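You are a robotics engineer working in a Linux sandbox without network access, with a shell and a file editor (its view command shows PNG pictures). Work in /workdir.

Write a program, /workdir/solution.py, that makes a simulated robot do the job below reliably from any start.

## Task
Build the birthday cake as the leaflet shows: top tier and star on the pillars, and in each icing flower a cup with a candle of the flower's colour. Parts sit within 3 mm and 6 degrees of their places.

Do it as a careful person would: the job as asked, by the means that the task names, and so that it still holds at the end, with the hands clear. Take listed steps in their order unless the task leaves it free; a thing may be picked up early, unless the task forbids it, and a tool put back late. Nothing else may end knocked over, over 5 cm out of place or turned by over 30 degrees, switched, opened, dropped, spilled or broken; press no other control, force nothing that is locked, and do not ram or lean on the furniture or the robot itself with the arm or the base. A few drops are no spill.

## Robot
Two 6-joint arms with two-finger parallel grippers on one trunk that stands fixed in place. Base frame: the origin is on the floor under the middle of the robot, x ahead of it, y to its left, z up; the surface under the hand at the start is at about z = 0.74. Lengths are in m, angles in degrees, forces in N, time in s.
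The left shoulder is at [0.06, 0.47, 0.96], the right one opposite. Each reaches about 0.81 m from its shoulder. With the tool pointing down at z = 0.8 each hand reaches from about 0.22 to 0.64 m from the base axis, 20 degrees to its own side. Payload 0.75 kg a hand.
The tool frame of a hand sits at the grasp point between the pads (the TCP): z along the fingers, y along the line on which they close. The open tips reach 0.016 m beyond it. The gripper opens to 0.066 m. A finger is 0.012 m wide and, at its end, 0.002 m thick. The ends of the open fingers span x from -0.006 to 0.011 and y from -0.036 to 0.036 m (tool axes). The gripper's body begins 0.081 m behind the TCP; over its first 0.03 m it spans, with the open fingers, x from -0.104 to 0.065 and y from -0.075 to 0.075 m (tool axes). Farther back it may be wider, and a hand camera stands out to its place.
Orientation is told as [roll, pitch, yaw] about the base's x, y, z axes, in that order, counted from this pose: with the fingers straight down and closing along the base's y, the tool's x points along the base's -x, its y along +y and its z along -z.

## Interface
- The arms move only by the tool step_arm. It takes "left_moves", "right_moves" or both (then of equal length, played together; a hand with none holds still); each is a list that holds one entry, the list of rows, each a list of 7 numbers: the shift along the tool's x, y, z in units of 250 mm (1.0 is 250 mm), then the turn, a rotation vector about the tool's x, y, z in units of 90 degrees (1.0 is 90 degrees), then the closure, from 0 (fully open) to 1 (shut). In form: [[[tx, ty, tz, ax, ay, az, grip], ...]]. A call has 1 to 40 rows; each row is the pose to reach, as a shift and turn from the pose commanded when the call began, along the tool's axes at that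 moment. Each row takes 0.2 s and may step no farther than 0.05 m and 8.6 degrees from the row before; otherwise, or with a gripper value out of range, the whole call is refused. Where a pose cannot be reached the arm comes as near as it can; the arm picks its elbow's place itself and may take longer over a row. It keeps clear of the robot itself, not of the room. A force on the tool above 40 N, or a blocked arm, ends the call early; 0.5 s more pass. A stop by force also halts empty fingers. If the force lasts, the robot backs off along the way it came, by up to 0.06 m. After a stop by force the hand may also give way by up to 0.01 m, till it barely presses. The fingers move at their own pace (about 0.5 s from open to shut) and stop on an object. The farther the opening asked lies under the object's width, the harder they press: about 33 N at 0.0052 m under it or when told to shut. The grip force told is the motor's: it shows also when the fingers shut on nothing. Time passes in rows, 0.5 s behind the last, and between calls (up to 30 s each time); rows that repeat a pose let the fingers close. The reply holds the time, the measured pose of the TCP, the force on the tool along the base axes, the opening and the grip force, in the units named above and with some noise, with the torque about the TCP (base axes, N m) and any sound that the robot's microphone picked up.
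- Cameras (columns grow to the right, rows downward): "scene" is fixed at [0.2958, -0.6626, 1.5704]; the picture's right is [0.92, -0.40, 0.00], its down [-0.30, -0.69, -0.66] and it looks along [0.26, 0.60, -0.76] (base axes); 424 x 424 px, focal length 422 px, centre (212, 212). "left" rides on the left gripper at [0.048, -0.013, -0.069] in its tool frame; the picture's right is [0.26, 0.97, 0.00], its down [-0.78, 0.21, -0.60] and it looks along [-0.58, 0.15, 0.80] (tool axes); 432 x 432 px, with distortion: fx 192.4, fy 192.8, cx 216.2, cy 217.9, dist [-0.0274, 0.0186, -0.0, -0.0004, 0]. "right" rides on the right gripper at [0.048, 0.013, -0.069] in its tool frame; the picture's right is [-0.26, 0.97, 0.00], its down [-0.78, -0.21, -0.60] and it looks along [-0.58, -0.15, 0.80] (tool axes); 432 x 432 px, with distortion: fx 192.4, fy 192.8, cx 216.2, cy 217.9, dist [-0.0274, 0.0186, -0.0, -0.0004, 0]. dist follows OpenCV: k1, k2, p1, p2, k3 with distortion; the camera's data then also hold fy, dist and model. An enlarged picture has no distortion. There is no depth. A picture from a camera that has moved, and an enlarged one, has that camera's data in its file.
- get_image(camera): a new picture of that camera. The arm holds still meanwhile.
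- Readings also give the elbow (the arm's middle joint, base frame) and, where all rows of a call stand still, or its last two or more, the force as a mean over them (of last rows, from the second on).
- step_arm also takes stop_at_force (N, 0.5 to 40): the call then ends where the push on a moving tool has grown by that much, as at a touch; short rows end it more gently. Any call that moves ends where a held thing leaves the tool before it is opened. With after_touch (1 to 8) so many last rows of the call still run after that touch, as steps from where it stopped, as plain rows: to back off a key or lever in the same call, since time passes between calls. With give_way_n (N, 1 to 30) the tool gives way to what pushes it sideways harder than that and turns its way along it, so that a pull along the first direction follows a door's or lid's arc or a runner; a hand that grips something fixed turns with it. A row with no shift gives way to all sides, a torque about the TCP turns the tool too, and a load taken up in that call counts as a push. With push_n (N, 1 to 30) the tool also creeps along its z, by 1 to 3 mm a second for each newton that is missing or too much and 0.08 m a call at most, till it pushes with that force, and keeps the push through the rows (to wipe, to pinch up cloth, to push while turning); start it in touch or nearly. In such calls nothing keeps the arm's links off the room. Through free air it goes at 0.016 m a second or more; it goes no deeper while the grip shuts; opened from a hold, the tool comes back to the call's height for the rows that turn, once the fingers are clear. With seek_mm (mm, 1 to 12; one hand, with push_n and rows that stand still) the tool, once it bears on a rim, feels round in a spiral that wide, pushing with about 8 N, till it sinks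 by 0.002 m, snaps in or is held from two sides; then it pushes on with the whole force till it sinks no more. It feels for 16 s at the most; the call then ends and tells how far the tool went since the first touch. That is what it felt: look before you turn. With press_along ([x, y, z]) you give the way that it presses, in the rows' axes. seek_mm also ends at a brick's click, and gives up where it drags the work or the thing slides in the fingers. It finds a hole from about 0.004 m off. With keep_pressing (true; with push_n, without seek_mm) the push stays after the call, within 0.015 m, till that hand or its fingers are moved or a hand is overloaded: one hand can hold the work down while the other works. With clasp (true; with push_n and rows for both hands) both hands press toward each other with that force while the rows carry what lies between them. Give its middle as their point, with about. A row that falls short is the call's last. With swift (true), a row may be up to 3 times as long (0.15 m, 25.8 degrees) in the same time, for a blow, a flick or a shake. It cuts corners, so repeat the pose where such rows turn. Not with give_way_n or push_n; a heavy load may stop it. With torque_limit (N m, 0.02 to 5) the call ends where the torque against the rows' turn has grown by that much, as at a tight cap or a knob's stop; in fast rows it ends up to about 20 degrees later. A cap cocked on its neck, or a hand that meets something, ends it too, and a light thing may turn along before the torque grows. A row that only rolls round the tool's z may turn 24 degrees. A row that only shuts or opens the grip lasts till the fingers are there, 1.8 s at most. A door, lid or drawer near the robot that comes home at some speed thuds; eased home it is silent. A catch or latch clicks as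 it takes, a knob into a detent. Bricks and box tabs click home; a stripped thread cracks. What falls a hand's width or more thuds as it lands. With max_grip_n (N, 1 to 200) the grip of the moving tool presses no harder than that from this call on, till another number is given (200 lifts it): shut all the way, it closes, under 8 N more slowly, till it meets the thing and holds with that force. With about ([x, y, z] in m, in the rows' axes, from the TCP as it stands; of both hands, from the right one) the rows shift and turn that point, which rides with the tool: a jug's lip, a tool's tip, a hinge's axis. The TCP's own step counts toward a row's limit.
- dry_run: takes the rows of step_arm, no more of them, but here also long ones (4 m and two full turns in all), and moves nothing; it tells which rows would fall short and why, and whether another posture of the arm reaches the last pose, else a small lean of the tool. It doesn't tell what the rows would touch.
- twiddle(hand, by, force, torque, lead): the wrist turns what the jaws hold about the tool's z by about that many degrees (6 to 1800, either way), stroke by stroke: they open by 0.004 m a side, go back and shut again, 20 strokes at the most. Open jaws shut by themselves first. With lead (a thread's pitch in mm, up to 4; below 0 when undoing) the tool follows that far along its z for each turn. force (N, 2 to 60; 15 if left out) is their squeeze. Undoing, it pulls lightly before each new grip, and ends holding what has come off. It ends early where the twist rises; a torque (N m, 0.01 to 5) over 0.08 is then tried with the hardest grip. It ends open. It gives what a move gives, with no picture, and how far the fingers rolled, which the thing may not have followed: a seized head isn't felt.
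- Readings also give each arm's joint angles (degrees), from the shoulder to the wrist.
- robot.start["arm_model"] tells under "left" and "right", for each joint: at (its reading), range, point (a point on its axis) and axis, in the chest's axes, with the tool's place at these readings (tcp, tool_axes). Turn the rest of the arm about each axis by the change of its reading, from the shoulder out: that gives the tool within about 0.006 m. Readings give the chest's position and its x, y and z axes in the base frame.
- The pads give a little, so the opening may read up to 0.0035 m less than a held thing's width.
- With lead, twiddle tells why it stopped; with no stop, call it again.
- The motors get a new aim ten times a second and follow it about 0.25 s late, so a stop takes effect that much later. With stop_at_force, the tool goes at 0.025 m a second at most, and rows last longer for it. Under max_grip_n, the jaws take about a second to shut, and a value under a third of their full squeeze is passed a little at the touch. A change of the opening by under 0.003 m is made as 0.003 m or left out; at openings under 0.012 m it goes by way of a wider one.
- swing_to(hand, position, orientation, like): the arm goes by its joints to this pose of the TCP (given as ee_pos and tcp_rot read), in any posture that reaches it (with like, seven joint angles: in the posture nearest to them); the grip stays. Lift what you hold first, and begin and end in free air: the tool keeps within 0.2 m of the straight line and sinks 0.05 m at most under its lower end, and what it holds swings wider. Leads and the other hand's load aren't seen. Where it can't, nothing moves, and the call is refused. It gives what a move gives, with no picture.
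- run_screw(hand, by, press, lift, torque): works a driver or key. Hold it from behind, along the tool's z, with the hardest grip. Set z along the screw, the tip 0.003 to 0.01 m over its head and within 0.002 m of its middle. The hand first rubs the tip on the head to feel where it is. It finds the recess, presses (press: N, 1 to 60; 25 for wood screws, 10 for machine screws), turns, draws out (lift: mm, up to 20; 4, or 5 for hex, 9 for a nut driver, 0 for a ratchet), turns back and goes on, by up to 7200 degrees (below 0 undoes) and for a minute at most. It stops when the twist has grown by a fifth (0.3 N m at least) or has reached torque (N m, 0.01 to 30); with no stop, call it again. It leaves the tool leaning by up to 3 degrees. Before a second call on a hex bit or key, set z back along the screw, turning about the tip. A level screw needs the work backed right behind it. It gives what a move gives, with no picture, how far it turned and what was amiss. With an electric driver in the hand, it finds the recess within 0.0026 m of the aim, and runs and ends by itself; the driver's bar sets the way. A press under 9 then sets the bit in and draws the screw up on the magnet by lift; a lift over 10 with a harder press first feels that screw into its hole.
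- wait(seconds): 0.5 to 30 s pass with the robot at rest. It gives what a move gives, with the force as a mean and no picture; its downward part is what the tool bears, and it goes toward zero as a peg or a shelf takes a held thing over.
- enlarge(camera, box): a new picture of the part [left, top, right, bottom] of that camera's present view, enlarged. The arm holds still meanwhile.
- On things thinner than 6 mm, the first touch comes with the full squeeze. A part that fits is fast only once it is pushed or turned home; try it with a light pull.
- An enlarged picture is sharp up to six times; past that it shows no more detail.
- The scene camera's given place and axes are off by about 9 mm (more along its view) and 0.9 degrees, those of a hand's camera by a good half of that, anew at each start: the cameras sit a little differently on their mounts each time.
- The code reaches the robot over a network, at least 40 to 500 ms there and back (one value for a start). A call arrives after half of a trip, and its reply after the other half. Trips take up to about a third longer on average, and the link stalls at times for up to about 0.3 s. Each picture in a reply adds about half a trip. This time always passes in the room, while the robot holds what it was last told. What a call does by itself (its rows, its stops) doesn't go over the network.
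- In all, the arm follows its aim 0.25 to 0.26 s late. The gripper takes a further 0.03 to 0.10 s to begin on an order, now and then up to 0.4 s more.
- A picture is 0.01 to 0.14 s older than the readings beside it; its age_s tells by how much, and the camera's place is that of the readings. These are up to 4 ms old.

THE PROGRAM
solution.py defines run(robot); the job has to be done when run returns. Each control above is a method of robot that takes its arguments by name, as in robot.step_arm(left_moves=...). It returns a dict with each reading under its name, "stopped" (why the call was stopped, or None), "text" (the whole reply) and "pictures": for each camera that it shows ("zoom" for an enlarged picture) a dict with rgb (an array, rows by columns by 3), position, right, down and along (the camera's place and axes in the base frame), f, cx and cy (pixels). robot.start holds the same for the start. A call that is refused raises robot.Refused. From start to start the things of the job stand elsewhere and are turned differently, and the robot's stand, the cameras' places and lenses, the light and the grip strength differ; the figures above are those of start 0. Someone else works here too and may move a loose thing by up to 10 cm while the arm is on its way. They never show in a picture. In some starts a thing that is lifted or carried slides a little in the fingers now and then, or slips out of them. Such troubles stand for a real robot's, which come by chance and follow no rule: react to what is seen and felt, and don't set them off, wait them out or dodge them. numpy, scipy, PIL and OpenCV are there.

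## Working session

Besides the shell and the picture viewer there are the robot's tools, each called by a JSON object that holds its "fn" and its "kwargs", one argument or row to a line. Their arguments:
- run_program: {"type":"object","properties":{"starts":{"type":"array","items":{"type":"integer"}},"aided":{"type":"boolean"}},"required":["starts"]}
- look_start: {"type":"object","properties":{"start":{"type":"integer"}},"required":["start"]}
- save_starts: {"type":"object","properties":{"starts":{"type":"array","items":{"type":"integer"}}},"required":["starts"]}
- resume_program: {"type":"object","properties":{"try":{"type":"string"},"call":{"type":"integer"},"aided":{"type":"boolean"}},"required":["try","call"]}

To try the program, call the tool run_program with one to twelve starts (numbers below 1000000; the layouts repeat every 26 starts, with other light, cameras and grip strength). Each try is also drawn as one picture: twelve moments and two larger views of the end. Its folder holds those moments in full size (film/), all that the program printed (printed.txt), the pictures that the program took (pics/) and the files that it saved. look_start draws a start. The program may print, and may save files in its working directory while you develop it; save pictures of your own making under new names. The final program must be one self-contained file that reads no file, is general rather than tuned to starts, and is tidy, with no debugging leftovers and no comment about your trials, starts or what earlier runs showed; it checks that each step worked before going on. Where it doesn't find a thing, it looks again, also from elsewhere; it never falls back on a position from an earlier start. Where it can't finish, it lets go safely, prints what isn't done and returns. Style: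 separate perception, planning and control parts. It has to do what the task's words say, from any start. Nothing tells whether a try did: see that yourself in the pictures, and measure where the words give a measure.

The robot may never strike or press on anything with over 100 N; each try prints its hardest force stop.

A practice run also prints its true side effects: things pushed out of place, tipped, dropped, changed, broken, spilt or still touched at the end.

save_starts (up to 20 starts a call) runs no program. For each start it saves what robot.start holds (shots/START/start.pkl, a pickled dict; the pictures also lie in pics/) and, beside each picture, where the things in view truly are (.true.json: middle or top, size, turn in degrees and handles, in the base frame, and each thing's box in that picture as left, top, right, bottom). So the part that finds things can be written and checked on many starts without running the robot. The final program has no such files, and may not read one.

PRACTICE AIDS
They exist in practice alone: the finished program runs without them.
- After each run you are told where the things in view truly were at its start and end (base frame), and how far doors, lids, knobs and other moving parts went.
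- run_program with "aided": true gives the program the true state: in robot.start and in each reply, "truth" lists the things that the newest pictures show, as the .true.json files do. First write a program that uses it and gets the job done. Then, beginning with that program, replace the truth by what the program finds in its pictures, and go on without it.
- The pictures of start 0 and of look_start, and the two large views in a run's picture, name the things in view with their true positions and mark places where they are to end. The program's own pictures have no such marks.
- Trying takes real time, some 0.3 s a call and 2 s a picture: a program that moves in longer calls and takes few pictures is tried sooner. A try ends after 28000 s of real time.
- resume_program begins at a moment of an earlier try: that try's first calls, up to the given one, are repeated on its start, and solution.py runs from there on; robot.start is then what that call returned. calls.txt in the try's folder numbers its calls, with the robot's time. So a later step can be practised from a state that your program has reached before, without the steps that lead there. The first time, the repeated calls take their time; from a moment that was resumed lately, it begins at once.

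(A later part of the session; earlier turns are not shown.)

```bash
cd /workdir; cat src/c_fitting.py src/d_finding.py
```

```text
# ======================================================================================
# Perception: pictures, and fitting models to their edges
# ======================================================================================

class View:
    """A picture, freed of distortion, with the true pose of its camera."""

    def __init__(self, picture, pose, station=None, occluders=()):
        self.pose, self.station, self.occluders = pose, station, list(occluders)
        self.lens = np.array([[picture["f"], 0, picture["cx"] - 0.5],
                              [0, picture.get("fy", picture["f"]), picture["cy"] - 0.5], [0, 0, 1]])
        self.focal, self.rgb = picture["f"], np.ascontiguousarray(picture["rgb"])
        if picture.get("dist") is not None:
            self.rgb = cv2.undistort(self.rgb, self.lens, np.asarray(picture["dist"], float))
        self.size = np.array(self.rgb.shape[1::-1])
        self.smooth = cv2.GaussianBlur(self.rgb.astype(np.float32), (0, 0), 0.9)

    @property
    def eye(self):
        return self.pose[:3, 3]

    def project(self, points):
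        local = (points - self.eye) @ self.pose[:3, :3]
        return local[..., :2] / np.maximum(local[..., 2:], 1e-3) * np.diag(self.lens)[:2] + self.lens[:2, 2]

    def slopes(self, points):
        """Change of the pixel of each point with its position (2 x 3 for each)."""
        local = (points - self.eye) @ self.pose[:3, :3]
        right, down, along = self.pose[:3, :3].T
        depth = np.maximum(local[:, 2:], 1e-3)
        rows = [right - along * local[:, :1] / depth, down - along * local[:, 1:2] / depth]
        return np.stack(rows, 1) * self.focal / depth[:, None]

    def scale(self, point):
        """Pixels to the metre at a point."""
        return self.focal / max((point - self.eye) @ self.pose[:3, 2], 1e-2)

    def contains(self, pixels, margin=2):
        return ((pixels >= margin) & (pixels <= self.size - 1 - margin)).all(-1)

    def lookup(self, image, pixels):
        """Values of an image at pixels (rows x columns x 2); zero outside."""
        pixels = np.clip(pixels, -9, 9999).astype(np.float32)
        return cv2.remap(image, pixels[..., 0], pixels[..., 1], cv2.INTER_LINEAR)

    def covered_by(self, things):
        """Mask of the pixels within the outlines of things."""
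        mask = np.zeros(self.rgb.shape[:2], np.uint8)
        for thing in things:
            points = apply(thing.pose, thing.shape.corners)
            points = points[(points - self.eye) @ self.pose[:3, 2] > 5 * MM]
            if len(points) > 2:
                cv2.fillConvexPoly(mask, cv2.convexHull(self.project(points).astype(np.int32)), 1)
        return cv2.dilate(mask, np.ones((7, 7), np.uint8)) > 0

    def edge_field(self):
        """Thin edges of the picture, each as its strength times (cos, sin) of twice its normal."""
        light = self.smooth.mean(2, keepdims=True) + 12
        gx, gy = (contrast(cv2.Sobel(self.smooth, cv2.CV_32F, dx, 1 - dx, scale=1 / 8), light)
                  for dx in (1, 0))
        doubled = np.dstack([(gx * gx - gy * gy).sum(2), 2 * (gx * gy).sum(2)])
        steepness, normal = np.sqrt(length(doubled)), bearing(doubled) / 2
        step = np.dstack([np.cos(normal), np.sin(normal)])
        grid = np.dstack(np.meshgrid(*map(np.arange, self.size)))
        ahead, behind = (self.lookup(steepness, grid + s * step) for s in (1, -1))
        crest = (steepness >= ahead) & (steepness > behind)
        return (unit(doubled) * (crest * edge_strength(steepness))[..., None]).astype(np.float32)


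def contrast(change, light):
    """A change of colour relative to the light there; hue counts more than brightness."""
    grey = change.mean(-1, keepdims=True)
    return (2.5 * change - 1.9 * grey) / light


def edge_strength(steepness):
    return steepness ** 2 / (steepness ** 2 + 0.03 ** 2)


RAY_STEPS = np.geomspace(0.7 * MM, 0.16, 44)


def visible_edges(thing, view, scenery):
    """Edge points of a thing that a view should show, with their pixels and normals there."""
    points, along = thing.shape.edges(apply(inverse(thing.pose), view.eye))
    points, along = apply(thing.pose, points), along @ thing.pose[:3, :3].T
    pixels = view.project(points)
    keep = view.contains(pixels) & (points[:, 2] > TABLE_Z - 2 * MM)
    points, along, pixels = points[keep], along[keep], pixels[keep]
    steps = np.minimum(RAY_STEPS, 0.8 * length(view.eye - points)[:, None])
    rays = points[:, None] + unit(view.eye - points)[:, None] * steps[..., None]
    keep = clearance([thing], rays, 0.0).min(1) > -0.15 * MM
    others = [t for t in [*scenery, *view.occluders] if t is not thing]
    keep[keep] = clearance(others, rays[keep], 0.0).min(1) > -0.6 * MM
    points, along, pixels = points[keep], along[keep], pixels[keep]
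    slopes = view.slopes(points)
    direction = (slopes @ along[..., None])[..., 0]
    weights = np.clip(length(direction) * length(view.eye - points) / view.focal, 0, 1)
    normals = unit(direction)[:, ::-1] * [1, -1]
    return points, pixels, normals, slopes, weights


def edges_across(view, pixels, normals, reach):
    """Offsets and strengths of the picture's edges along the normal through each pixel."""
    offsets = np.arange(-reach - 2, reach + 3)
    line = pixels[:, None] + normals[:, None] * offsets[:, None]
    side = 1.2 * (normals[:, ::-1] * [1, -1])[:, None]
    colours = sum(view.lookup(view.smooth, line + s * side) for s in (-1, 0, 1)) / 3
    light = cv2.blur(colours.mean(2), (5, 1), borderType=cv2.BORDER_REPLICATE)[:, 1:-1] + 12
    change = length(contrast(colours[:, 2:] - colours[:, :-2], 2.0))
    before, here, after = change[:, :-2], change[:, 1:-1], change[:, 2:]
    crest = (here >= before) & (here > after) & view.contains(line[:, 2:-2], 4)
    fine = (after - before) / np.maximum(2 * (2 * here - before - after), 1e-6)
    return offsets[2:-2] + fine * crest, crest * edge_strength(here / light[:, 1:-1])


class Guess:
    """A thing whose pose is to be fitted, and how far it may plausibly lie from that pose."""

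    def __init__(self, thing, position, angle, axes=np.eye(3), pivot=None):
        self.thing, self.expected = thing, thing.pose.copy()
        self.pivot = thing.shape.centre if pivot is None else apply(inverse(thing.pose), pivot)
        spread = np.r_[np.broadcast_to(position, 3) * MM, np.broadcast_to(angle, 3) * DEG]
        frame = np.kron(np.eye(2), axes)
        self.stiffness = frame @ np.diag(spread ** -2.0) @ frame.T
        self.score, self.seen, self.information = 0.0, 0, np.zeros((6, 6))

    def departure(self):
        at = shift(self.pivot)
        return difference(self.thing.pose @ at, self.expected @ at)


def refine(guesses, views, scenery, tolerance=1.5 * MM, drift=0.05 * DEG):
    """Moves the guessed things until their edges lie on the edges of the pictures.

    The camera of each station may turn by about the drift. A guess then holds the share of
    its visible edge points that were met (score), their number (seen) and what they tell.
    """
    stations = list({view.station: None for view in views})
    first, size = 6 * len(guesses), 6 * len(guesses) + 3 * len(stations)
    given, turned = [view.pose for view in views], np.zeros((len(stations), 3))
    for width in tolerance * np.array([1.0, 0.6, 0.35, 0.15, 0.0]):
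        blocks = []
        for (g, guess), view in itertools.product(enumerate(guesses), views):
            points, pixels, normals, slopes, weights = visible_edges(guess.thing, view, scenery)
            if len(points) < 5:
                continue
            scale = view.scale(points.mean(0))
            finest = max(0.7, 0.15 * MM * scale)
            spread = max(width * scale, finest)
            offsets, strengths = edges_across(view, pixels, normals, int(2.5 * spread) + 2)
            push = (normals[:, None] @ slopes)[:, 0]
            rows = np.zeros((len(points), size))
            pivot = apply(guess.thing.pose, guess.pivot)
            rows[:, 6 * g:6 * g + 6] = np.c_[push, np.cross(points - pivot, push)]
            s = first + 3 * stations.index(view.station)
            rows[:, s:s + 3] = -np.cross(points - view.eye, push)
            blocks.append((g, rows, offsets, strengths, weights, spread, finest))
        prior = np.eye(size) / drift ** 2
        for g, guess in enumerate(guesses):
            prior[6 * g:6 * g + 6, 6 * g:6 * g + 6] = guess.stiffness
        away = np.concatenate([guess.departure() for guess in guesses] + [turned.ravel()])
        step = np.zeros(size)
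        for _ in range(5):
            system, wanted, tally = np.zeros((size, size)), np.zeros(size), np.zeros((len(guesses), 2))
            for g, rows, offsets, strengths, weights, spread, finest in blocks:
                misses = offsets - (rows @ step)[:, None]
                pulls = strengths * np.exp(-0.5 * (misses / spread) ** 2)
                total = pulls.sum(1) + 1e-9
                trust = weights * total / (total + 0.15) / (2 * finest) ** 2
                system += rows.T @ (rows * trust[:, None])
                wanted += rows.T @ (trust * (pulls * offsets).sum(1) / total)
                met = (strengths * (np.abs(misses) < 1.6 * finest)).max(1)
                tally[g] += weights @ np.minimum(met / 0.35, 1), weights.sum()
            step = np.linalg.solve(system + prior, wanted - prior @ away)
        turned += step[first:].reshape(-1, 3)
        for g, guess in enumerate(guesses):
            own = slice(6 * g, 6 * g + 6)
            guess.thing.pose = nudged(guess.thing.pose, step[own], apply(guess.thing.pose, guess.pivot))
            guess.score, guess.seen = tally[g, 0] / (tally[g, 1] + 5), tally[g, 1]
            guess.information = system[own, own]
        for view, pose in zip(views, given):
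            view.pose = nudged(pose, np.r_[0, 0, 0, turned[stations.index(view.station)]])
    for view, pose in zip(views, given):
        view.pose = pose


def best_matches(shape, poses, offsets, views, scenery, blur, count=3):
    """The poses, each shifted by one of the offsets, whose edges best overlay the pictures."""
    fields = []
    for view in views:
        width = max(1.0, blur * view.scale(apply(poses[0], shape.centre)))
        fields.append(cv2.GaussianBlur(view.edge_field(), (0, 0), width) * width * 2.5)
    found = []
    for pose in poses:
        votes, total = np.zeros(len(offsets)), 5.0
        for view, field in zip(views, fields):
            _, pixels, normals, slopes, weights = visible_edges(Thing("", shape, pose), view, scenery)
            some = slice(None, None, 1 + len(pixels) // 130)
            if len(pixels):
                moved = pixels[some, None] + np.swapaxes(slopes[some] @ offsets.T, 1, 2)
                angle = 2 * bearing(normals[some])
                facing = np.c_[np.cos(angle), np.sin(angle)]
                overlay = np.minimum((view.lookup(field, moved) * facing[:, None]).sum(2), 0.8)
                votes += weights[some] @ overlay * some.step
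                total += weights.sum()
        found.append((votes.max() / total, shift(offsets[votes.argmax()]) @ pose))
    return [pose for _, pose in sorted(found, key=lambda f: -f[0])[:count]]


# ======================================================================================
# Perception: finding things by their colours, and calibrating the arms on the cake
# ======================================================================================

def ramp(value, low, high):
    return np.clip((value - low) / (high - low), 0, 1)


def likeness(view, colour):
    """How much each pixel looks like a colour, from 0 to 1. A speck also stands out around it."""
    red, green, blue = np.moveaxis(np.log(view.smooth + 6), -1, 0)
    red, blue, lit = red - green, blue - green, ramp(view.smooth.max(2), 30, 55)

    def standing_out(value):
        size = int(np.clip(0.035 * view.focal / (view.eye[2] - TABLE_Z), 9, 99)) | 1
        return cv2.morphologyEx(value, cv2.MORPH_TOPHAT, np.ones((size, size), np.uint8))

    from_white = np.hypot(red - 0.02, (blue + 0.12) * 0.7)
    looks = {
        "mint": lambda: ramp(-red, 0.0, 0.07) * ramp(blue, -0.5, -0.35) * ramp(-blue, -0.15, -0.05),
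        "pink": lambda: ramp(red, 0.25, 0.4) * ramp(blue, -0.25, -0.12),
        "blue": lambda: ramp(blue, 0.05, 0.2) * ramp(-red, 0.05, 0.15),
        "yellow": lambda: ramp(-blue, 0.35, 0.6) * ramp(-red, -0.35, -0.25),
        "white": lambda: ramp(-from_white, -0.15, -0.07),
        "board": lambda: ramp(red + blue, -0.08, 0.06) * ramp(red, -0.05, 0.05),
        "wood": lambda: ramp(-blue, 0.2, 0.32) * ramp(red, 0.05, 0.14),
        "white speck": lambda: ramp(-from_white, -0.2, -0.1) * ramp(standing_out(-from_white), 0.04, 0.12),
        "pink speck": lambda: ramp(standing_out(red), 0.06, 0.22) * ramp(red + 1.5 * blue, 0.1, 0.3),
        "blue speck": lambda: ramp(standing_out(blue - red), 0.08, 0.28) * ramp(blue, -0.08, 0.06),
        "yellow speck": lambda: ramp(standing_out(-blue), 0.12, 0.35) * ramp(-red, -0.5, -0.38),
        "gold speck": lambda: ramp(standing_out(-blue), 0.15, 0.4) * ramp(-blue, 0.55, 0.8),
    }
    return (lit * looks[colour]()).astype(np.float32)


class Mosaic:
    """Colours that several views agree on, in level layers over a part of the table."""

    def __init__(self, views, low, high, cell=2 * MM, ignored=()):
        self.views, self.low, self.cell = views, np.asarray(low, float)[:2], cell
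        self.size = tuple(int(n) for n in (np.asarray(high)[:2] - self.low) / cell + 1)
        self.x, self.y = np.meshgrid(*(a + cell * np.arange(n) for a, n in zip(self.low, self.size)))
        self.clear = [np.float32(~view.covered_by(
            [t for t in view.occluders if t.name == "finger"] + list(ignored))) for view in views]
        self.likeness, self.layers = {}, {}

    def points(self, z):
        return np.dstack([self.x, self.y, np.full_like(self.x, z)])

    def layer(self, colour, z):
        level = int(round(z / self.cell))
        if colour not in self.likeness:
            self.likeness[colour] = [np.dstack([likeness(view, colour) * clear, clear])
                                     for view, clear in zip(self.views, self.clear)]
        if (colour, level) not in self.layers:
            total = np.zeros(self.x.shape + (2,), np.float32)
            for view, image in zip(self.views, self.likeness[colour]):
                plane = np.array([X * self.cell, Y * self.cell, np.r_[self.low, level * self.cell] - view.eye])
                to_pixels = view.lens @ view.pose[:3, :3].T @ plane.T
                depth = np.float32((to_pixels[2, 0] * (self.x - self.low[0]) + to_pixels[2, 1]
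                                    * (self.y - self.low[1])) / self.cell + to_pixels[2, 2])
                weight = (depth > 0.03) * (0.3 / np.maximum(depth, 0.25)) ** 2
                total += weight[..., None] * cv2.warpPerspective(
                    image, to_pixels, self.size, flags=cv2.INTER_LINEAR | cv2.WARP_INVERSE_MAP)
            self.layers[colour, level] = total[..., 0] / (total[..., 1] + 0.15)
        return self.layers[colour, level]

    def votes(self, spots, pose):
        """For a pose over each cell, the weighted sum of what its spots find.

        A spot is a colour, points in the pose's frame, and a weight for their mean.
        """
        votes = np.zeros(self.x.shape, np.float32)
        for colour, points, weight in spots:
            for point in apply(pose, points):
                (x, y), (wide, high) = np.rint(point[:2] / self.cell).astype(int), self.size
                if abs(x) < wide and abs(y) < high:
                    source = self.layer(colour, point[2])[max(y, 0):high + min(y, 0), max(x, 0):wide + min(x, 0)]
                    votes[max(-y, 0):high - max(y, 0), max(-x, 0):wide - max(x, 0)] += source * (weight / len(points))
        return cv2.blur(votes, (3, 3))

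    def footprint(self, things):
        """Mask of the cells under things."""
        mask = np.zeros(self.x.shape, np.uint8)
        for thing in things:
            cells = (apply(thing.pose, thing.shape.corners)[:, :2] - self.low) / self.cell
            cv2.fillConvexPoly(mask, cv2.convexHull(cells.astype(np.int32)), 1)
        return mask > 0

    def above_halo(self, votes, radius):
        """How far votes stand above those on a ring round them."""
        ring = np.rint(circle(radius / self.cell)[:-1:6, :2]).astype(int)
        pad = np.abs(ring).max()
        wide, (rows, columns) = np.pad(votes, pad, mode="edge"), votes.shape
        return votes - sum(wide[y:y + rows, x:x + columns] for x, y in ring + pad) * (1.3 / len(ring))

    def peaks(self, poses, votes, count=1, apart=0.0):
        """The best placings of the poses by their votes, as (vote, pose), a distance apart."""
        best, which = np.full(self.x.shape, -1.0), np.zeros(self.x.shape, int)
        for index, own in enumerate(votes):
            which[own > best] = index
            best = np.maximum(best, own)
        found = []
        for _ in range(count):
            at = np.unravel_index(best.argmax(), best.shape)
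            found.append((best[at], shift([self.x[at], self.y[at], 0]) @ poses[which[at]]))
            best[np.hypot(self.x - self.x[at], self.y - self.y[at]) <= apart] = -1
        return found

    def matches(self, spots, poses, count=1, apart=0.0):
        return self.peaks(poses, (self.votes(spots, pose) for pose in poses), count, apart)


def cake_by_colour(views, around, spread):
    """The level pose near a point at which the flowers best match the colours, with its vote."""
    mosaic = Mosaic(views, around[:2] - spread - 0.08, around[:2] + spread + 0.08, 3 * MM)
    petals = circle(9 * MM)[:-1:12]
    spots = [(colour, flower + petals, 0.11) for colour, flower in zip(FLOWER_COLOURS, FLOWERS)]
    spots.append(("mint", apply(turn(Z, 30 * DEG), FLOWERS), 0.34))
    return mosaic.matches(spots, planar(0, 0, CAKE_TOP, np.arange(0, 180, 6) * DEG))[0]


def frame_of(half_x, half_y, z=0.0):
    """Points round a rectangle."""
    corners = np.array([[1, 1], [-1, 1], [-1, -1], [1, -1], [1, 1]]) * [half_x, half_y]
    return sampled(np.c_[corners, [z] * 5], 0.04)[0]


def settle_on_edges(thing, views, scenery, tolerances):
    """Fits a thing that stands level; returns the share of its edges that was met."""
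    guess = Guess(thing, (20, 20, 0.5), (0.1, 0.1, 5))
    for tolerance in tolerances:
        refine([guess], views, scenery, tolerance)
    return guess.score


def find_fixtures(views, cake):
    """The two boards and the leaflet, as far as they show."""
    mosaic = Mosaic(views, (0.1, -0.8), (1.15, 0.8), 5 * MM, [cake])
    spots = [("board", frame_of(0.102, 0.132), 0.7), ("board", frame_of(0.05, 0.07), 0.3),
             ("board", frame_of(0.122, 0.152), -0.5)]
    found = [(vote, Thing("board", BOARD, pose)) for vote, pose in
             mosaic.matches(spots, planar(0, 0, BOARD_TOP, np.arange(0, 180, 3) * DEG), 2, 0.22)]

    def on_card(across, heights):
        y, z = combinations(across, heights)
        return np.c_[-0.0965 * (1 - z / 0.265), y, z]

    heights = (0.01, 0.05, 0.1, 0.16)
    spots = [("white", on_card(np.linspace(-0.2, 0.2, 7), heights), 1.0),
             ("white", on_card((-0.222, 0.222), heights), -0.4),
             ("white", on_card(np.linspace(-0.2, 0.2, 7), [0.0]) - 0.012 * X, -0.4)]
    found += [(vote, Thing("leaflet", LEAFLET, pose)) for vote, pose in
              mosaic.matches(spots, planar(0, 0, TABLE_Z, np.arange(-60, 61, 3) * DEG))]
    things = [thing for vote, thing in found if vote > 0.3]
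    return [thing for thing in things if settle_on_edges(thing, views, things + [cake], (8 * MM, 3 * MM)) > 0.25]


def candidates(views, world, name, colour, low, high, fallen=False):
    """Points at which the colours suggest a part that is not yet known, the likeliest first.

    Only a part that may have fallen is sought on the cake too, and in every stance.
    """
    kind, (look, shown) = KINDS[name], KINDS[name].look
    known = [t for t in world.things() if t.name not in ("board", "shoulders") + ("cake",) * fallen]
    mosaic = Mosaic(views, low, high, ignored=known)
    on_board, at_cake = mosaic.footprint(world.named("board")), mosaic.footprint([world.cake])
    stances = list(kind.stances) if fallen or name in ("cup", "plate", "tier") else []
    ways = [(BOARD_TOP, stance, on_board) for stance in stances + [kind.in_hole] if stance is not None]
    ways += [(TABLE_Z, stance, ~on_board) for stance in stances]
    ways += [(CAKE_TOP, stance, at_cake) for stance in stances * fallen]
    poses, allowed = [], []
    for z, stance, where in ways:
        long = abs(stance[2, 2]) < 0.5 and np.ptp(shown[:, 2]) > 0.02
        centred = shift(-apply(stance, kind.middle) * [1, 1, 0]) @ stance
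        for yaw in np.arange(0, 180, 15 if long else 180) * DEG:
            poses.append(planar(0, 0, z, yaw) @ centred)
            allowed.append(where)
    across = np.ptp(kind.shape.corners[:, 0])
    votes = (mosaic.above_halo(mosaic.votes([(look.format(colour), shown, 1.0)], pose), across + 8 * MM) * where
             for pose, where in zip(poses, allowed))
    return [(vote, apply(pose, kind.middle))
            for vote, pose in mosaic.peaks(poses, votes, 12, max(across, 0.016)) if vote > 0.04]


def colour_of(candle, views):
    """The colour of a candle's stripes."""
    points = apply(candle.pose, on_axis(*range(20, 55)))
    shares = [sum(view.lookup(likeness(view, f"{colour} speck"), view.project(points[None])).mean()
                  for view in views) for colour in FLOWER_COLOURS[:3]]
    LOG('  colours', np.array(shares) * 10)
    return FLOWER_COLOURS[np.argmax(shares)]


def offset_grid(spread, step, axes=(X, Y)):
    ruler = np.arange(-spread, spread + step / 2, step)
    return np.stack(combinations(*[ruler] * len(axes)), -1) @ np.array(axes)


def resting_poses(world, kind, point):
    """The ways in which a part may rest with its middle over a point."""
    near = point + offset_grid(0.01, 0.01)
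    on_board = clearance(world.named("board"), near * [1, 1, 0] + (BOARD_TOP - 0.005) * Z) < 0
    on_cake = length((near - world.cake.pose[:3, 3])[:, :2]) < 0.085
    surfaces = ([(BOARD_TOP, stance) for stance in [*kind.stances, kind.in_hole] if on_board.any()]
                + [(CAKE_TOP, stance) for stance in kind.stances if on_cake.any()]
                + [(TABLE_Z, stance) for stance in kind.stances if not (on_board | on_cake).all()])
    poses = []
    for z, stance in surfaces:
        if stance is not None:
            period = 360 if abs(stance[2, 2]) < 0.5 else 360 / kind.symmetry if kind.symmetry else 1
            middle = apply(stance, kind.middle) * [1, 1, 0]
            poses += list(planar(*point[:2], z, np.arange(0, period, 15) * DEG) @ shift(-middle) @ stance)
    return np.array(poses)


def fit_part(name, poses, views, scenery, spread):
    """The best fit of a resting part that starts from any of the poses, shifted within a spread."""
    shape, guesses = KINDS[name].shape, []
    step = max(1.2 * MM, spread / 12)
    for pose in best_matches(shape, poses, offset_grid(spread, step), views, scenery, step, 4):
        guesses.append(Guess(Part(name, pose), (5, 5, 1.5), (2, 2, 15)))
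        refine(guesses[-1:], views, scenery, 2 * MM)
    return max(guesses, key=lambda guess: guess.score)


def fit_held(part, tool, views, scenery):
    """The best fit of a held part, which may have slid and swung between the pads."""
    pads, axes = apply(tool, PADS), tool[:3, :3]
    swung = np.array([nudged(part.pose, np.r_[0, 0, 0, axes[:, 1] * angle], pads) for angle in np.arange(-42, 43, 6) * DEG])
    slides = offset_grid(12 * MM, 1.2 * MM, (axes[:, 0], axes[:, 2]))
    guesses = []
    for pose in [part.pose] + best_matches(part.shape, swung, slides, views, scenery, 1.2 * MM, 2):
        guesses.append(Guess(Thing(part.name, part.shape, pose), (2, 0.7, 2), (1.5, 4, 1.5), axes, pads))
        refine(guesses[-1:], views, scenery, 2 * MM)
    return max(guesses, key=lambda guess: guess.score + 0.06 * (guess is guesses[0]))


def facing_like(pose, earlier):
    """The cake looks the same after half a turn: the one of its two poses that is like an earlier one."""
    if earlier is not None and abs(wrap(yaw_of(pose) - yaw_of(earlier))) > np.pi / 2:
        return pose @ turn(Z, np.pi)
    return pose


def sight_cake(view, rough):
    """The cake as one picture shows it, with no trust in the camera's pose; None if unclear."""
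    poses = rough @ turn(Z, np.array([-3, 0, 3]) * DEG)
    guesses = []
    for pose in best_matches(CAKE, poses, offset_grid(8 * MM, 1.5 * MM), [view], [], 2 * MM, 2):
        guesses.append(Guess(Thing("cake", CAKE, pose), 20, 5, pivot=pose[:3, 3]))
        for tolerance in (4 * MM, 1.5 * MM):
            refine(guesses[-1:], [view], [], tolerance, drift=1e-6)
    best = max(guesses, key=lambda guess: guess.score)
    return best if best.score > 0.7 and best.seen > 130 else None


class Calibration:
    """Finds the errors of both arms from what their cameras see of the cake."""

    FLOOR = np.diag(np.repeat([0.1 * MM, 0.03 * DEG], 3) ** 2)

    def __init__(self, arms):
        self.arms, self.sightings, self.cakes = arms, [], []

    def add(self, arm, view, guess, moved):
        """Takes in a sighting; one of a cake that has moved counts as one of another cake."""
        if moved:
            self.cakes.append([*guess.thing.pose[:2, 3], yaw_of(guess.thing.pose)])
        doubt = np.linalg.inv(guess.information + guess.stiffness) + self.FLOOR
        self.sightings.append((arm, view.told, inverse(view.pose) @ guess.thing.pose,
                               np.linalg.cholesky(np.linalg.inv(doubt)).T, len(self.cakes) - 1))

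    def solve(self):
        """Sets the arms' errors, and returns the cake's latest pose."""
        groups = []
        for arm in self.arms:
            own = [s[1:] for s in self.sightings if s[0] is arm]
            if own:
                told, seen, weights, which = map(np.array, zip(*own))
                groups.append((arm.kinematics, arm.joints_at(told), seen, weights, which))

        def misfits(values):
            for arm, errors in zip(self.arms, values[:36].reshape(2, 18)):
                arm.kinematics.errors = errors * Kinematics.SPREAD
            x, y, yaw = values[36:].reshape(-1, 3).T
            cakes, out = planar(x, y, CAKE_TOP, yaw), [values[:36]]
            for kinematics, q, seen, weights, which in groups:
                off = difference(kinematics.tool(q) @ kinematics.eye() @ seen, cakes[which])
                off = (weights @ off[..., None])[..., 0]
                out.append((off / (1 + (off ** 2).mean(1, keepdims=True) / 9) ** 0.25).ravel())
            return np.concatenate(out)

        start = np.concatenate([arm.kinematics.errors / Kinematics.SPREAD for arm in self.arms] + self.cakes)
        values = least_squares(misfits, start, x_scale="jac", max_nfev=25).x
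        misfits(values)
        self.cakes = list(values[36:].reshape(-1, 3))
        return planar(*self.cakes[-1][:2], CAKE_TOP, self.cakes[-1][2])
```

```bash
cd /workdir/dev; for f in build.sh shim.py lib.py show.py sim.py x7.py; do echo "=== $f"; cat $f; done; ls /workdir /workdir/*/ | head -80
```

```text
=== build.sh
#!/bin/bash
cd /workdir; cat src/[a-z]_*.py dev/shim.py dev/$1 > solution.py; python3 -c "import ast;ast.parse(open('/workdir/solution.py').read())"
=== shim.py


# ---- dev shim
import pickle,time,traceback,io,sys
np.set_printoptions(precision=3,suppress=True,linewidth=200)
class Rec:
    def __init__(s,robot): s.r=robot; s.start=robot.start; s.Refused=robot.Refused; s.log=[]; s.n=0; s.truth=list(robot.start.get('truth',[])); s.t=0; s.real=0; s.marks=[]
    def __getattr__(s,name):
        def f(**k):
            t=time.time()
            try: r=getattr(s.r,name)(**k)
            except s.Refused as e: s.log.append(dict(name=name,args=k,refused=str(e))); raise
            s.real+=time.time()-t; s.t=r.get('t',s.t)
            if r.get('pictures'): s.n+=1
            if r.get('truth'): s.truth=r['truth']
            small={**r,'pictures':{c:{**p,'rgb':s.n} for c,p in r.get('pictures',{}).items()}}
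            if r.get('stopped') or 'sound' in r.get('text','') or 'hear' in r.get('text',''): print('   !',len(s.log)+1,name,r.get('stopped'),[l for l in r['text'].split('\n') if 'left_' not in l and 'right_' not in l and 'chest' not in l][1:])
            s.log.append(dict(name=name,args=k,reply=small,dt=time.time()-t)); return r
        return f
_NAMED={id(v):k for k,v in list(globals().items()) if isinstance(v,Shape)}; _NAMED.update({id(v):'KINDS:'+k for k,v in KINDS.items()})
class _P(pickle.Pickler):
    def persistent_id(s,o):
        if id(o) in _NAMED: return _NAMED[id(o)]
        if isinstance(o,type) and globals().get(o.__name__) is o: return o.__name__
        if type(o).__name__ in('Rec','Replay'): return 'REC'
class _U(pickle.Unpickler):
    def persistent_load(s,k): return KINDS[k[6:]] if k.startswith('KINDS:') else globals().get(k)
def dumps(o): b=io.BytesIO(); _P(b).dump(o); return b.getvalue()
def loads(b): return _U(io.BytesIO(b)).load()
REC=None
def mark(tag,o=None): REC.marks.append((len(REC.log),tag,dumps(o)))
def dev(main):
    def run(robot):
        global REC
        REC=Rec(robot); t=time.time(); c=time.process_time(); out=sys.stdout; sys.stdout=buf=io.StringIO()
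        try: main(REC)
        except Exception: print(traceback.format_exc()[-1500:])
        sys.stdout=out; open('full.txt','w').write(buf.getvalue()); print(''.join(l for l in buf.getvalue().splitlines(True) if l.startswith(('#','   !','Traceback')) or 'Error' in l)[-700:])
        print(f'calls {len(REC.log)} pics {REC.n} sim {REC.t:.0f} real {time.time()-t:.0f} in calls {REC.real:.0f}')
        pickle.dump(dict(start={**robot.start,'pictures':{c:{**p,'rgb':0} for c,p in robot.start.get('pictures',{}).items()}},log=REC.log,marks=REC.marks),open('rec.pkl','wb'))
    return run
def resumed(robot,d,tag,index=0):
    r=pickle.load(open(f'/workdir/runs/{d}/rec.pkl','rb')); job=loads([m for m in r['marks'] if m[1]==tag][index][2]); job.rig.robot=robot
    setjob(job); return job,r
def alltruth(r):
    out=[]
    for l in [r['start']]+[l.get('reply',{}) for l in r['log']]:
        for t in l.get('truth',[]) or []:
            if not any(o['name']==t['name'] and np.linalg.norm(np.subtract(o['centre'],t['centre']))<.004 for o in out): out.append(t)
    return out
def truthframe(job,T):
    c=[t for t in T if 'iced' in t['name']][0]; P=job.world.cake.pose; yaw=yaw_of(P)+wrap(c['yaw']*DEG-yaw_of(P),np.pi)
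    return P@inverse(planar(*c['centre'][:2],CAKE_TOP,yaw))
def slim(v):
    import copy
    w=copy.copy(v); w.rgb=w.smooth=None; return w
def LOG(tag,*a,extra=()):
    if REC is None: return
    out=[]
    for x in a:
        if isinstance(x,View): mark('view',(tag,slim(x),[Thing(t.name,t.shape,t.pose) for t in JOB.world.things()+list(extra)+[r.load for r in JOB.rig.arms if r.load]]))
        elif isinstance(x,Guess): out.append(f'[{x.score:.2f}/{x.seen:.0f}]')
        elif isinstance(x,np.ndarray) and x.shape==(6,) and not tag.startswith('down'): out.append(' '.join(f'{v:.1f}' for v in x[:3]/MM)+' / '+' '.join(f'{v:.1f}' for v in x[3:]/DEG)+';')
        elif isinstance(x,np.ndarray): out.append(' '.join(f'{v:.1f}' for v in x.ravel())+';')
        elif isinstance(x,float): out.append(f'{x:.4g}' if abs(x)<.1 else f'{x:.2f}')
        else: out.append(str(x))
    if tag.startswith('  '): print(tag.strip()[0]+':',*out,end=' ')
    elif out: print(len(REC.log),tag,*out)
def setjob(j):
    global JOB; JOB=j
_picture=Rig.picture
def _pic(self,*a,**k):
    v=_picture(self,*a,**k); v.n=REC.n; return v
Rig.picture=_pic
=== lib.py
import glob,sys,types,numpy as np,cv2,pickle,time
np.set_printoptions(precision=4,suppress=True,linewidth=200)
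def source(): return ''.join(open(f).read() for f in sorted(glob.glob('/workdir/src/[a-z]_*.py')))
S=types.ModuleType('sol'); sys.modules['sol']=S
open('/tmp/sol_src.py','w').write(source())
exec(compile(source(),'/tmp/sol_src.py','exec'),S.__dict__)
globals().update({k:v for k,v in S.__dict__.items() if not k.startswith('__')})
from lg import load,picof,sheet,plot,rundir
def campose(p): return make_pose(Rotation.from_matrix(np.array([p['right'],p['down'],p['along']]).T).as_matrix(),p['position'])
def overlay(view,things,scenery=(),k=2,col=(0,255,0)):
    im=cv2.resize(view.rgb,None,fx=k,fy=k,interpolation=cv2.INTER_CUBIC)
    for t in things:
        for u in visible_edges(t,view,scenery)[1]: cv2.circle(im,tuple(np.rint(((u+.5)*k-.5)*16).astype(int).tolist()),14,col,-1,cv2.LINE_AA,4)
    return im
exec(compile(open('/workdir/dev/shim.py').read(),'shim','exec'),S.__dict__); loads=S.loads; dumps=S.dumps
def rdir(n,s=None): return sorted(glob.glob(f'/workdir/runs/{n:03d}_start{"*" if s is None else s}'))[-1]
def rec(d): r=pickle.load(open(d+'/rec.pkl','rb')); r['dir']=d; return r
import functools,os
@functools.lru_cache(None)
def _files(d): return sorted((f for f in glob.glob(d+'/pics/*.png') if not os.path.basename(f).startswith('000_')),key=lambda f:int(os.path.basename(f).split('_')[0]))
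def png(d,n,cam=None): return np.ascontiguousarray(cv2.imread(_files(d)[n-1] if n else f'{d}/pics/000_{cam}.png')[...,::-1])
def marks(r,tag): return [loads(b) for n,t,b in r['marks'] if t==tag]
def revive(v,d,n):
    if hasattr(v,'middle'):
        p=dict(rgb=png(d,n),f=v.focal[0],fy=v.focal[1],cx=v.middle[0]+.5,cy=v.middle[1]+.5,dist=v.distortion if v.distortion.any() else None)
        return View(p,v.pose,v.station,v.occluders)
def alltruth(r):
    out=[]
    for l in [r['start']]+[l.get('reply',{}) for l in r['log']]:
        for t in l.get('truth',[]) or []:
            if not any(o['name']==t['name'] and np.linalg.norm(np.subtract(o['centre'],t['centre']))<.004 for o in out): out.append(t)
    return out
def truthframe(job,T):
    c=[t for t in T if 'iced' in t['name']][0]; P=job.world.cake.pose; yaw=yaw_of(P)+wrap(c['yaw']*DEG-yaw_of(P),np.pi)
    return P@inverse(planar(*c['centre'][:2],CAKE_TOP,yaw))
def surveys():
    for d in [rdir(11)]+sorted(glob.glob('/workdir/runs/012_*')):
        r=rec(d); job=marks(r,'calibrated')[0]; M=marks(r,'survey')
        yield r,job,[revive(v,d,n-1) for v,z,n in M],[revive(z,d,n) for v,z,n in M]
def unslim(v,d):
    v.rgb=png(d,v.n); v.smooth=cv2.GaussianBlur(v.rgb.astype(np.float32),(0,0),0.9); return v
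def bright(im,g=.7): return ((im/255.)**g*255).astype(np.uint8)
def worlds():
    out={}
    for d in sorted(glob.glob('/workdir/runs/0*')):
        if int(os.path.basename(d)[:3])>=17 and os.path.exists(d+'/rec.pkl'):
            f=f'/workdir/dev/worlds/{int(d.split("start")[1])%26}.pkl'
            if not os.path.exists(f):
                M=[b for n,t,b in rec(d)['marks'] if t=='surveyed']
                if M and len(loads(M[0]).world.loose)==19: open(f,'wb').write(M[0])
    return sorted(int(os.path.basename(f)[:-4]) for f in glob.glob('/workdir/dev/worlds/*.pkl'))
def world(k):
    job=loads(open(f'/workdir/dev/worlds/{k}.pkl','rb').read()); W=job.world; N=World(); W.steps,W.places=N.steps,N.places; W.cake_home=W.cake.pose.copy(); W.unseen=[]
    for p in W.loose: p.failures=[]
    return job
def topview(W,arms=(),size=520,lo=(.12,-.2),span=.8):
    im=np.full((size,size,3),235,np.uint8); k=size/span
    for t in sorted(W.things()+[t for a in arms for t in arm_things(a)[:3]],key=lambda t:t.centre[2]-(t.name in('board',))):
        if t.name=='shoulders': continue
        col=dict(board=(240,190,200),cake=(170,220,200),leaflet=(200,200,200),stand=(90,90,90),cup=(0,0,0) if t.pose[2,2]<.5 and t.pose[2,2]>-.5 else (200,0,0) if t.pose[2,2]<0 else (0,150,0),palm=(120,120,160)).get(t.name,(60,60,200))
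        P=apply(t.pose,t.shape.corners)[:,:2]; px=np.c_[size-(P[:,1]-lo[1])*k,size-(P[:,0]-lo[0])*k]
        cv2.fillConvexPoly(im,cv2.convexHull((px*16).astype(np.int32)),col,cv2.LINE_AA,4)
    return im
=== show.py
from lib import *
# show.py run [start] first count [cols size]
a=sys.argv[1].split(':'); d=rdir(int(a[0]),a[1] if len(a)>1 else None); r=rec(d); M=[(n,loads(b)) for n,t,b in r['marks'] if t=='view']
sel=[i for s in sys.argv[2].split(',') for i in (range(*map(int,s.split('-'))) if '-' in s else [int(s)])] if sys.argv[2][0]!='c' else [i for i,(n,_) in enumerate(M) if int(sys.argv[2][1:].split('-')[0])<=n<=int(sys.argv[2].split('-')[-1].lstrip('c'))]
ims=[];lab=[]
F=_f=sorted(glob.glob(d+'/pics/*.png'))
for i in sel:
    if i>=len(M): break
    n,(tag,v,things)=M[i]; unslim(v,d); v.rgb=bright(v.rgb,.8)
    ims.append(overlay(v,[t for t in things if t.name in KINDS or t.name=='cake'],things)); lab.append(f'{i} call {n} {tag}')
sheet(ims,'/workdir/pics/o.png',int(sys.argv[3]) if len(sys.argv)>3 else 3,int(sys.argv[4]) if len(sys.argv)>4 else 500,lab)
=== sim.py
from lib import *
import multiprocessing,traceback
def sim(k):
    job=world(k); W=job.world; arms=job.rig.arms; out=f'{k} ({W.cake.pose[0,3]:.2f},{W.cake.pose[1,3]:.2f}): '; t=time.process_time(); n=0
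    def push(m): W.move_cake(shift(m.way)@W.cake.pose); return f' <{m.arm.hand[0]}{bearing(m.way)/DEG:.0f},{length(m.way)*100:.0f}>'
    try:
        for step in W.steps:
            out+=' '+step[0].name[:3]+':'
            while (P:=[p for p in step if not p.part]):
                n+=1; assert n<50
                t1=time.process_time(); m=S.next_move(arms,W,P); dt=time.process_time()-t1
                if isinstance(m,Push): out+=push(m)
                elif m.place: out+=f' {m.arm.hand[0]}{m.cost:.1f}'+('e' if m.grip is not m.part.kind.grips[0] else ''); m.part.pose=m.goal; m.place.part=m.part; W.loose.remove(m.part)
                else: out+=f' {"T" if m.goal[2,3]<.755 else "B"}{(m.part.kind.grips+m.part.kind.other_grips).index(m.grip)}({m.cost:.1f})'; m.part.pose=m.goal
                if dt>6: out+=f'[{dt:.0f}s]'
        while length(W.cake.pose[:3,3]-W.cake_home[:3,3])>.02:
            n+=1; assert n<70
            out+=push(Planner(arms,W,3.5).push(W.cake_home[:3,3],.09))
    except Exception: out+=' FAIL '+traceback.format_exc()[-300:]; open(f'/tmp/fail{k}.pkl','wb').write(dumps(job))
    print(out,f'| {n} moves {time.process_time()-t:.0f}s',flush=True)
if __name__=='__main__':
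    with multiprocessing.Pool(2) as p: p.map(sim,[int(a) for a in sys.argv[1:]] or worlds(),1)
=== x7.py
def patch(job):
    W=job.world; N=World(); W.steps,W.places=N.steps,N.places; W.cake_home=W.cake.pose[:3,3].copy(); W.unseen=[]; W.failures=[]
    for a in job.rig.arms: a.grip=None
    job.handler=Handler(job.scout)
def main(robot):
    job,r=resumed(robot,'018_start27','surveyed'); patch(job); rig,W,pilot=job.rig,job.world,job.pilot
    L,R=rig.arms
    for c in W.named('candle')[:3]:
        try:
            g=c.kind.grips[1]; lean=lean_of(TOOL_DOWN@steepest(c.kind.stances[0][None],g.grasps))[:,0]; row=int(np.argmin(abs(lean-20*DEG)))
            job.carry_out(job.plan(lambda p:p.relay(c,R,g,row)))
        except Lost as e:
            print('#',e); W.loose.remove(c); job.scout.search(c); c=W.loose[-1]; LOG('found',c.centre/MM)
        try: job.carry_out(job.plan(lambda p:Planner([R],W,p.limit+2,p.slack).relay(c)))
        except Trouble as e: print('#',e)
    for _ in range(2): job.carry_out(job.plan(lambda p:p.push(WITHIN_REACH,.06)))
    job.carry_out(job.plan(lambda p:p.push(W.cake_home,.09)))
run=dev(main)
/workdir:
dev
mont.py
pics
runs
shots
solution.py
src
start0

/workdir/dev/:
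build.sh
caketop.npy
cal1.py
cal2.py
cal3.py
cal4.py
common.py
e1.py
e2.py
e3.py
e4.py
e5.py
e6.py
e7.py
feas.py
fr.py
gripview.py
kin.py
lg.py
lib.py
obs5.pkl
old_h_job.py
old_i_handling.py
partview.py
prof.py
shim.py
show.py
sight6.pkl
sim.py
src_v1
src_v2
t1.py
t10.py
t11.py
t12.py
t13.py
t14.py
t15.py
t16.py
t17.py
t18.py
t19.py
t2.py
t20.py
t21.py
t22.py
t3.py
t4.py
t5.py
t6.py
t7.py
t8.py
t9.py
truth.py
worlds
x1.py
x2.py
x3.py
x4.py
x5.py
x6.py
x7.py

/workdir/pics/:
c6.png
caketop.png
leaf_above.png
m_left.png
o.png
```

View /workdir/start0/pics/000_scene.png

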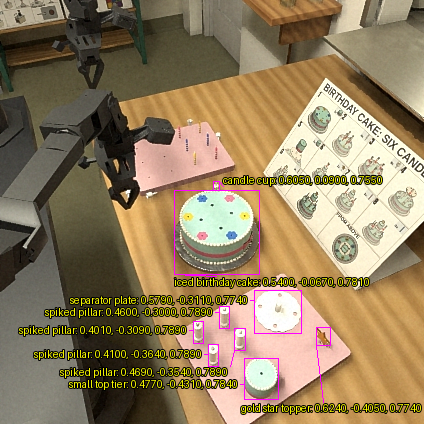

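```bash
cd /workdir/dev; cat old_h_job.py | tail -80; ls ../runs; cat ../runs/024*/full.txt | head -80
```

```text
# ======================================================================================
# The job
# ======================================================================================

class Job:
    def __init__(self, robot):
        self.rig, self.world = Rig(robot), World()
        self.arms = self.rig.arms
        self.unseen = [Thing("unseen", Shape([Box((170, 1200), (-800, 800), (700, 860))], 1), np.eye(4))]

    # ---- Getting about

    def obstacles(self, arm, without=()):
        things = [self.world.table] + self.world.things() + self.unseen + arm_things(self.rig.other(arm))
        return [thing for thing in things if thing not in without]

    def go(self, arm, goal):
        if np.abs(goal - arm.q).max() > 1 * DEG:
            self.rig.travel(arm, route(arm, goal, self.obstacles(arm)))

    def face(self, arm, target, distances, steepness=0.8):
        """Brings the camera to look steeply down at a point."""
        q, eyes = viewpoints(arm, target, distances)
        cost = travel_time(q, arm.q) + 2 * np.maximum(0, steepness - unit(eyes - target)[:, 2])
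        for best in first_with_room(arm, q, cost, self.obstacles(arm)):
            return self.go(arm, q[best])
        raise Trouble(f"the {arm.hand} camera cannot be brought to look there")

    # ---- Calibration

    def calibrate(self):
        """Finds the cake, and learns the errors of both arms by looking at it from all sides."""
        calibration = Calibration(self.arms)
        for arm in self.arms:
            self.rig.grip(arm, FULL_OPENING)
            self.go(arm, arm.home)
        self.search_cake(self.arms[1], calibration)
        behind = Shape([Box((0, 600), (-800, 800), (700, 1030))], 1)
        self.unseen.append(Thing("unseen", behind, shift(X * (self.world.cake.pose[0, 3] + 0.13))))
        for arm, wanted in ((self.arms[1], 9), (self.arms[0], 10), (self.arms[1], 1)):
            got = 0
            for _ in range(3):
                top = self.world.cake.pose[:3, 3]
                for q in varied_viewpoints(arm, top, self.obstacles(arm), wanted - got):
                    self.go(arm, q)
                    got += self.take_sighting(arm, calibration, self.rig.picture(arm, top, 0.11), 0.06)
                if got >= 0.8 * wanted:
                    break
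                self.search_cake(arm, calibration)
            else:
                raise Trouble(f"the {arm.hand} arm could not be calibrated")
            self.go(arm, arm.home)

    def search_cake(self, arm, calibration):
        for x, y in ((0.42, -0.1), (0.54, -0.08), (0.45, 0.08), (0.45, -0.28), (0.32, 0.0), (0.62, 0.1)):
            target = np.array([x, y, CAKE_TOP])
            self.face(arm, target, (0.3, 0.36))
            if self.take_sighting(arm, calibration, self.rig.picture(arm), 0.25, target):
                return
        raise Trouble("the cake was not found")

    def take_sighting(self, arm, calibration, view, spread, around=None):
        cake = self.world.cake
        around = cake.pose[:3, 3] if around is None else around
        match, rough = cake_by_colour([view], around, spread)
        if cake.pose is not None and abs(wrap(yaw_of(rough) - yaw_of(cake.pose))) > np.pi / 2:
            rough = rough @ turn(Z, np.pi)
        guess = sight_cake(view, rough) if match > 0.35 else None
        if guess:
            earlier = sum(sighting[0] is arm for sighting in calibration.sightings)
            allowed = max(0.012, 0.05 - 0.01 * earlier)
            moved = cake.pose is None or length(guess.thing.pose[:3, 3] - cake.pose[:3, 3]) > allowed
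            calibration.add(arm, view, guess, moved)
            cake.pose = calibration.solve()
        return guess is not None
003_start0
004_start2
005_start2
006_start5
007_start2
008_start2
009_start2
010_start17
010_start2
011_start18
012_start1
012_start14
012_start23
012_start4
012_start7
013_start18
014_start18
015_start18
016_start18
017_start26
017_start27
017_start28
017_start29
017_start30
017_start31
018_start27
018_start29
018_start32
018_start33
018_start34
018_start35
018_start36
018_start37
018_start38
018_start39
018_start40
019_start27
020_start27
021_start27
022_start27
023_start27
024_start27
0 TRANSFER left candle 594.1 285.8 775.5; None 324.4 8.0 743.0; 3.15 1
3 confirm [0.95/125] 0.5 0.6 -0.3 / -0.0 -0.0 -0.0;
d: -0.4 -0.2 8.7; 0 d: 0.2 -0.1 4.8; 0 d: -0.1 0.1 2.0; 0 d: 0.1 -0.1 -0.3; 0 10 gripped candle 0.5 -0.4 -0.2 / 0.2 -0.2 0.4; 0.0046
d: 0.3 -0.9 9.6; 0 d: -0.3 -0.2 3.5; 0 d: -0.1 0.1 0.7; 0 d: 0.1 -0.1 0.4; 0.30 20 laid 0.1 -0.0 0.3 / -0.6 -0.3 0.1;
23 confirm [0.93/173] -0.3 0.3 -0.6 / 0.2 -0.0 -0.7;
# no move was found that has room
23 TRANSFER left candle 529.1 415.8 775.8; None 354.9 -60.9 743.0; 2.97 1
27 confirm [0.94/124] 0.2 0.5 -0.2 / -0.1 -0.0 0.0;
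d: -0.1 -0.0 7.5; 0 d: -0.3 -0.1 2.9; 0 d: 0.3 0.1 1.4; 0.06407 d: -0.2 -0.1 -0.2; 0 34 gripped candle -0.1 -0.1 -0.3 / 0.4 -0.3 0.2; 0.0046
d: -0.3 1.3 6.2; 0 d: 0.7 -1.2 3.1; 0 d: -0.7 0.2 0.5; 0 43 laid -0.7 0.3 0.4 / -0.5 -0.1 0.0;
46 confirm [0.94/172] 0.1 0.3 -0.7 / 0.1 0.1 -0.5;
# no move was found that has room
46 TRANSFER left candle 529.3 351.8 773.6; None 434.9 -140.9 743.0; 3.12 1
51 confirm [0.95/125] -0.4 -2.1 1.5 / 0.2 -0.2 0.0;
d: 1.4 0.0 8.1; 0 d: -0.2 -0.2 3.1; 0 d: -0.6 -0.1 0.8; 0 d: 0.7 0.0 -0.2; 0 58 gripped candle 0.7 0.0 -0.3 / 0.0 -0.4 0.2; 0.0043
d: 0.8 1.0 8.2; 0 d: -0.9 1.4 3.1; 0 d: -0.3 -0.3 0.5; 0 68 laid -0.3 -0.3 0.5 / -0.3 0.1 0.0;
71 confirm [0.96/173] -0.2 -0.9 -0.8 / 0.3 0.3 -0.5;
# no move was found that has room
71 PUSH left -46.0 -38.6 0.0;
d: 0.1 -0.1 7.6; 0 d: 0.1 -0.4 3.6; 0 d: 0.6 -0.2 1.1; 0 d: -1.4 0.5 -1.9; 0 d: 45.6 38.4 -0.9; 0 d: 44.3 35.8 6.2; 8.46 d: 40.5 32.1 5.2; 13.65 d: 30.1 23.3 3.0; 7.99 d: 20.3 17.0 0.1; 4.92 d: 12.0 10.3 -0.6; 3.00 d: 6.9 5.5 -0.3; 1.80 d: 5.4 3.9 -0.3; 3.46 d: 2.3 2.0 -0.5; 2.06 d: 1.8 1.7 -0.2; 3.37 d: 1.5 1.5 -0.1; 4.88 d: -0.2 -0.3 -0.1; 3.67 100 cake 0.71 [0.98/313] -3.7 3.5 0.0 / -0.0 0.0 1.3;
100 PUSH right -15.3 12.9 0.0;
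d: -0.2 -0.3 6.8; 0 d: -0.4 0.9 3.7; 0 d: 1.3 -0.4 2.3; 0.14 d: 0.5 -0.4 -0.1; 0 d: 14.3 -14.7 -1.5; 0 d: 14.5 -13.4 -1.0; 9.34 d: 7.3 -5.7 0.4; 5.57 d: 6.6 -5.5 0.7; 9.33 d: 4.6 -1.9 1.4; 8.64 d: 3.2 -2.9 0.6; 10.49 d: 1.1 0.4 0.4; 7.83 d: 0.4 0.1 0.6; 7.90 123 cake 0.69 [0.99/336] 0.8 0.2 -0.0 / 0.0 -0.0 -0.2;
123 PUSH left 65.8 23.9 0.0;
d: 0.2 0.3 5.9; 0 d: -0.5 -0.6 2.5; 0 d: -0.3 -0.7 0.4; 0 d: -64.1 -23.6 -0.6; 0 d: -62.6 -25.0 -0.5; 10.80 d: -50.7 -19.0 1.4; 5.58 d: -44.2 -17.4 -0.0; 8.98 d: -29.2 -10.0 0.3; 0 d: -16.5 -6.9 1.4; 0 d: -8.1 -4.6 1.4; 0 d: -7.2 -3.3 -1.3; 2.84 d: 1.7 2.8 0.7; 0 147 cake 0.70 [0.98/320] -2.6 5.0 -0.1 / -0.0 -0.0 3.1;
```

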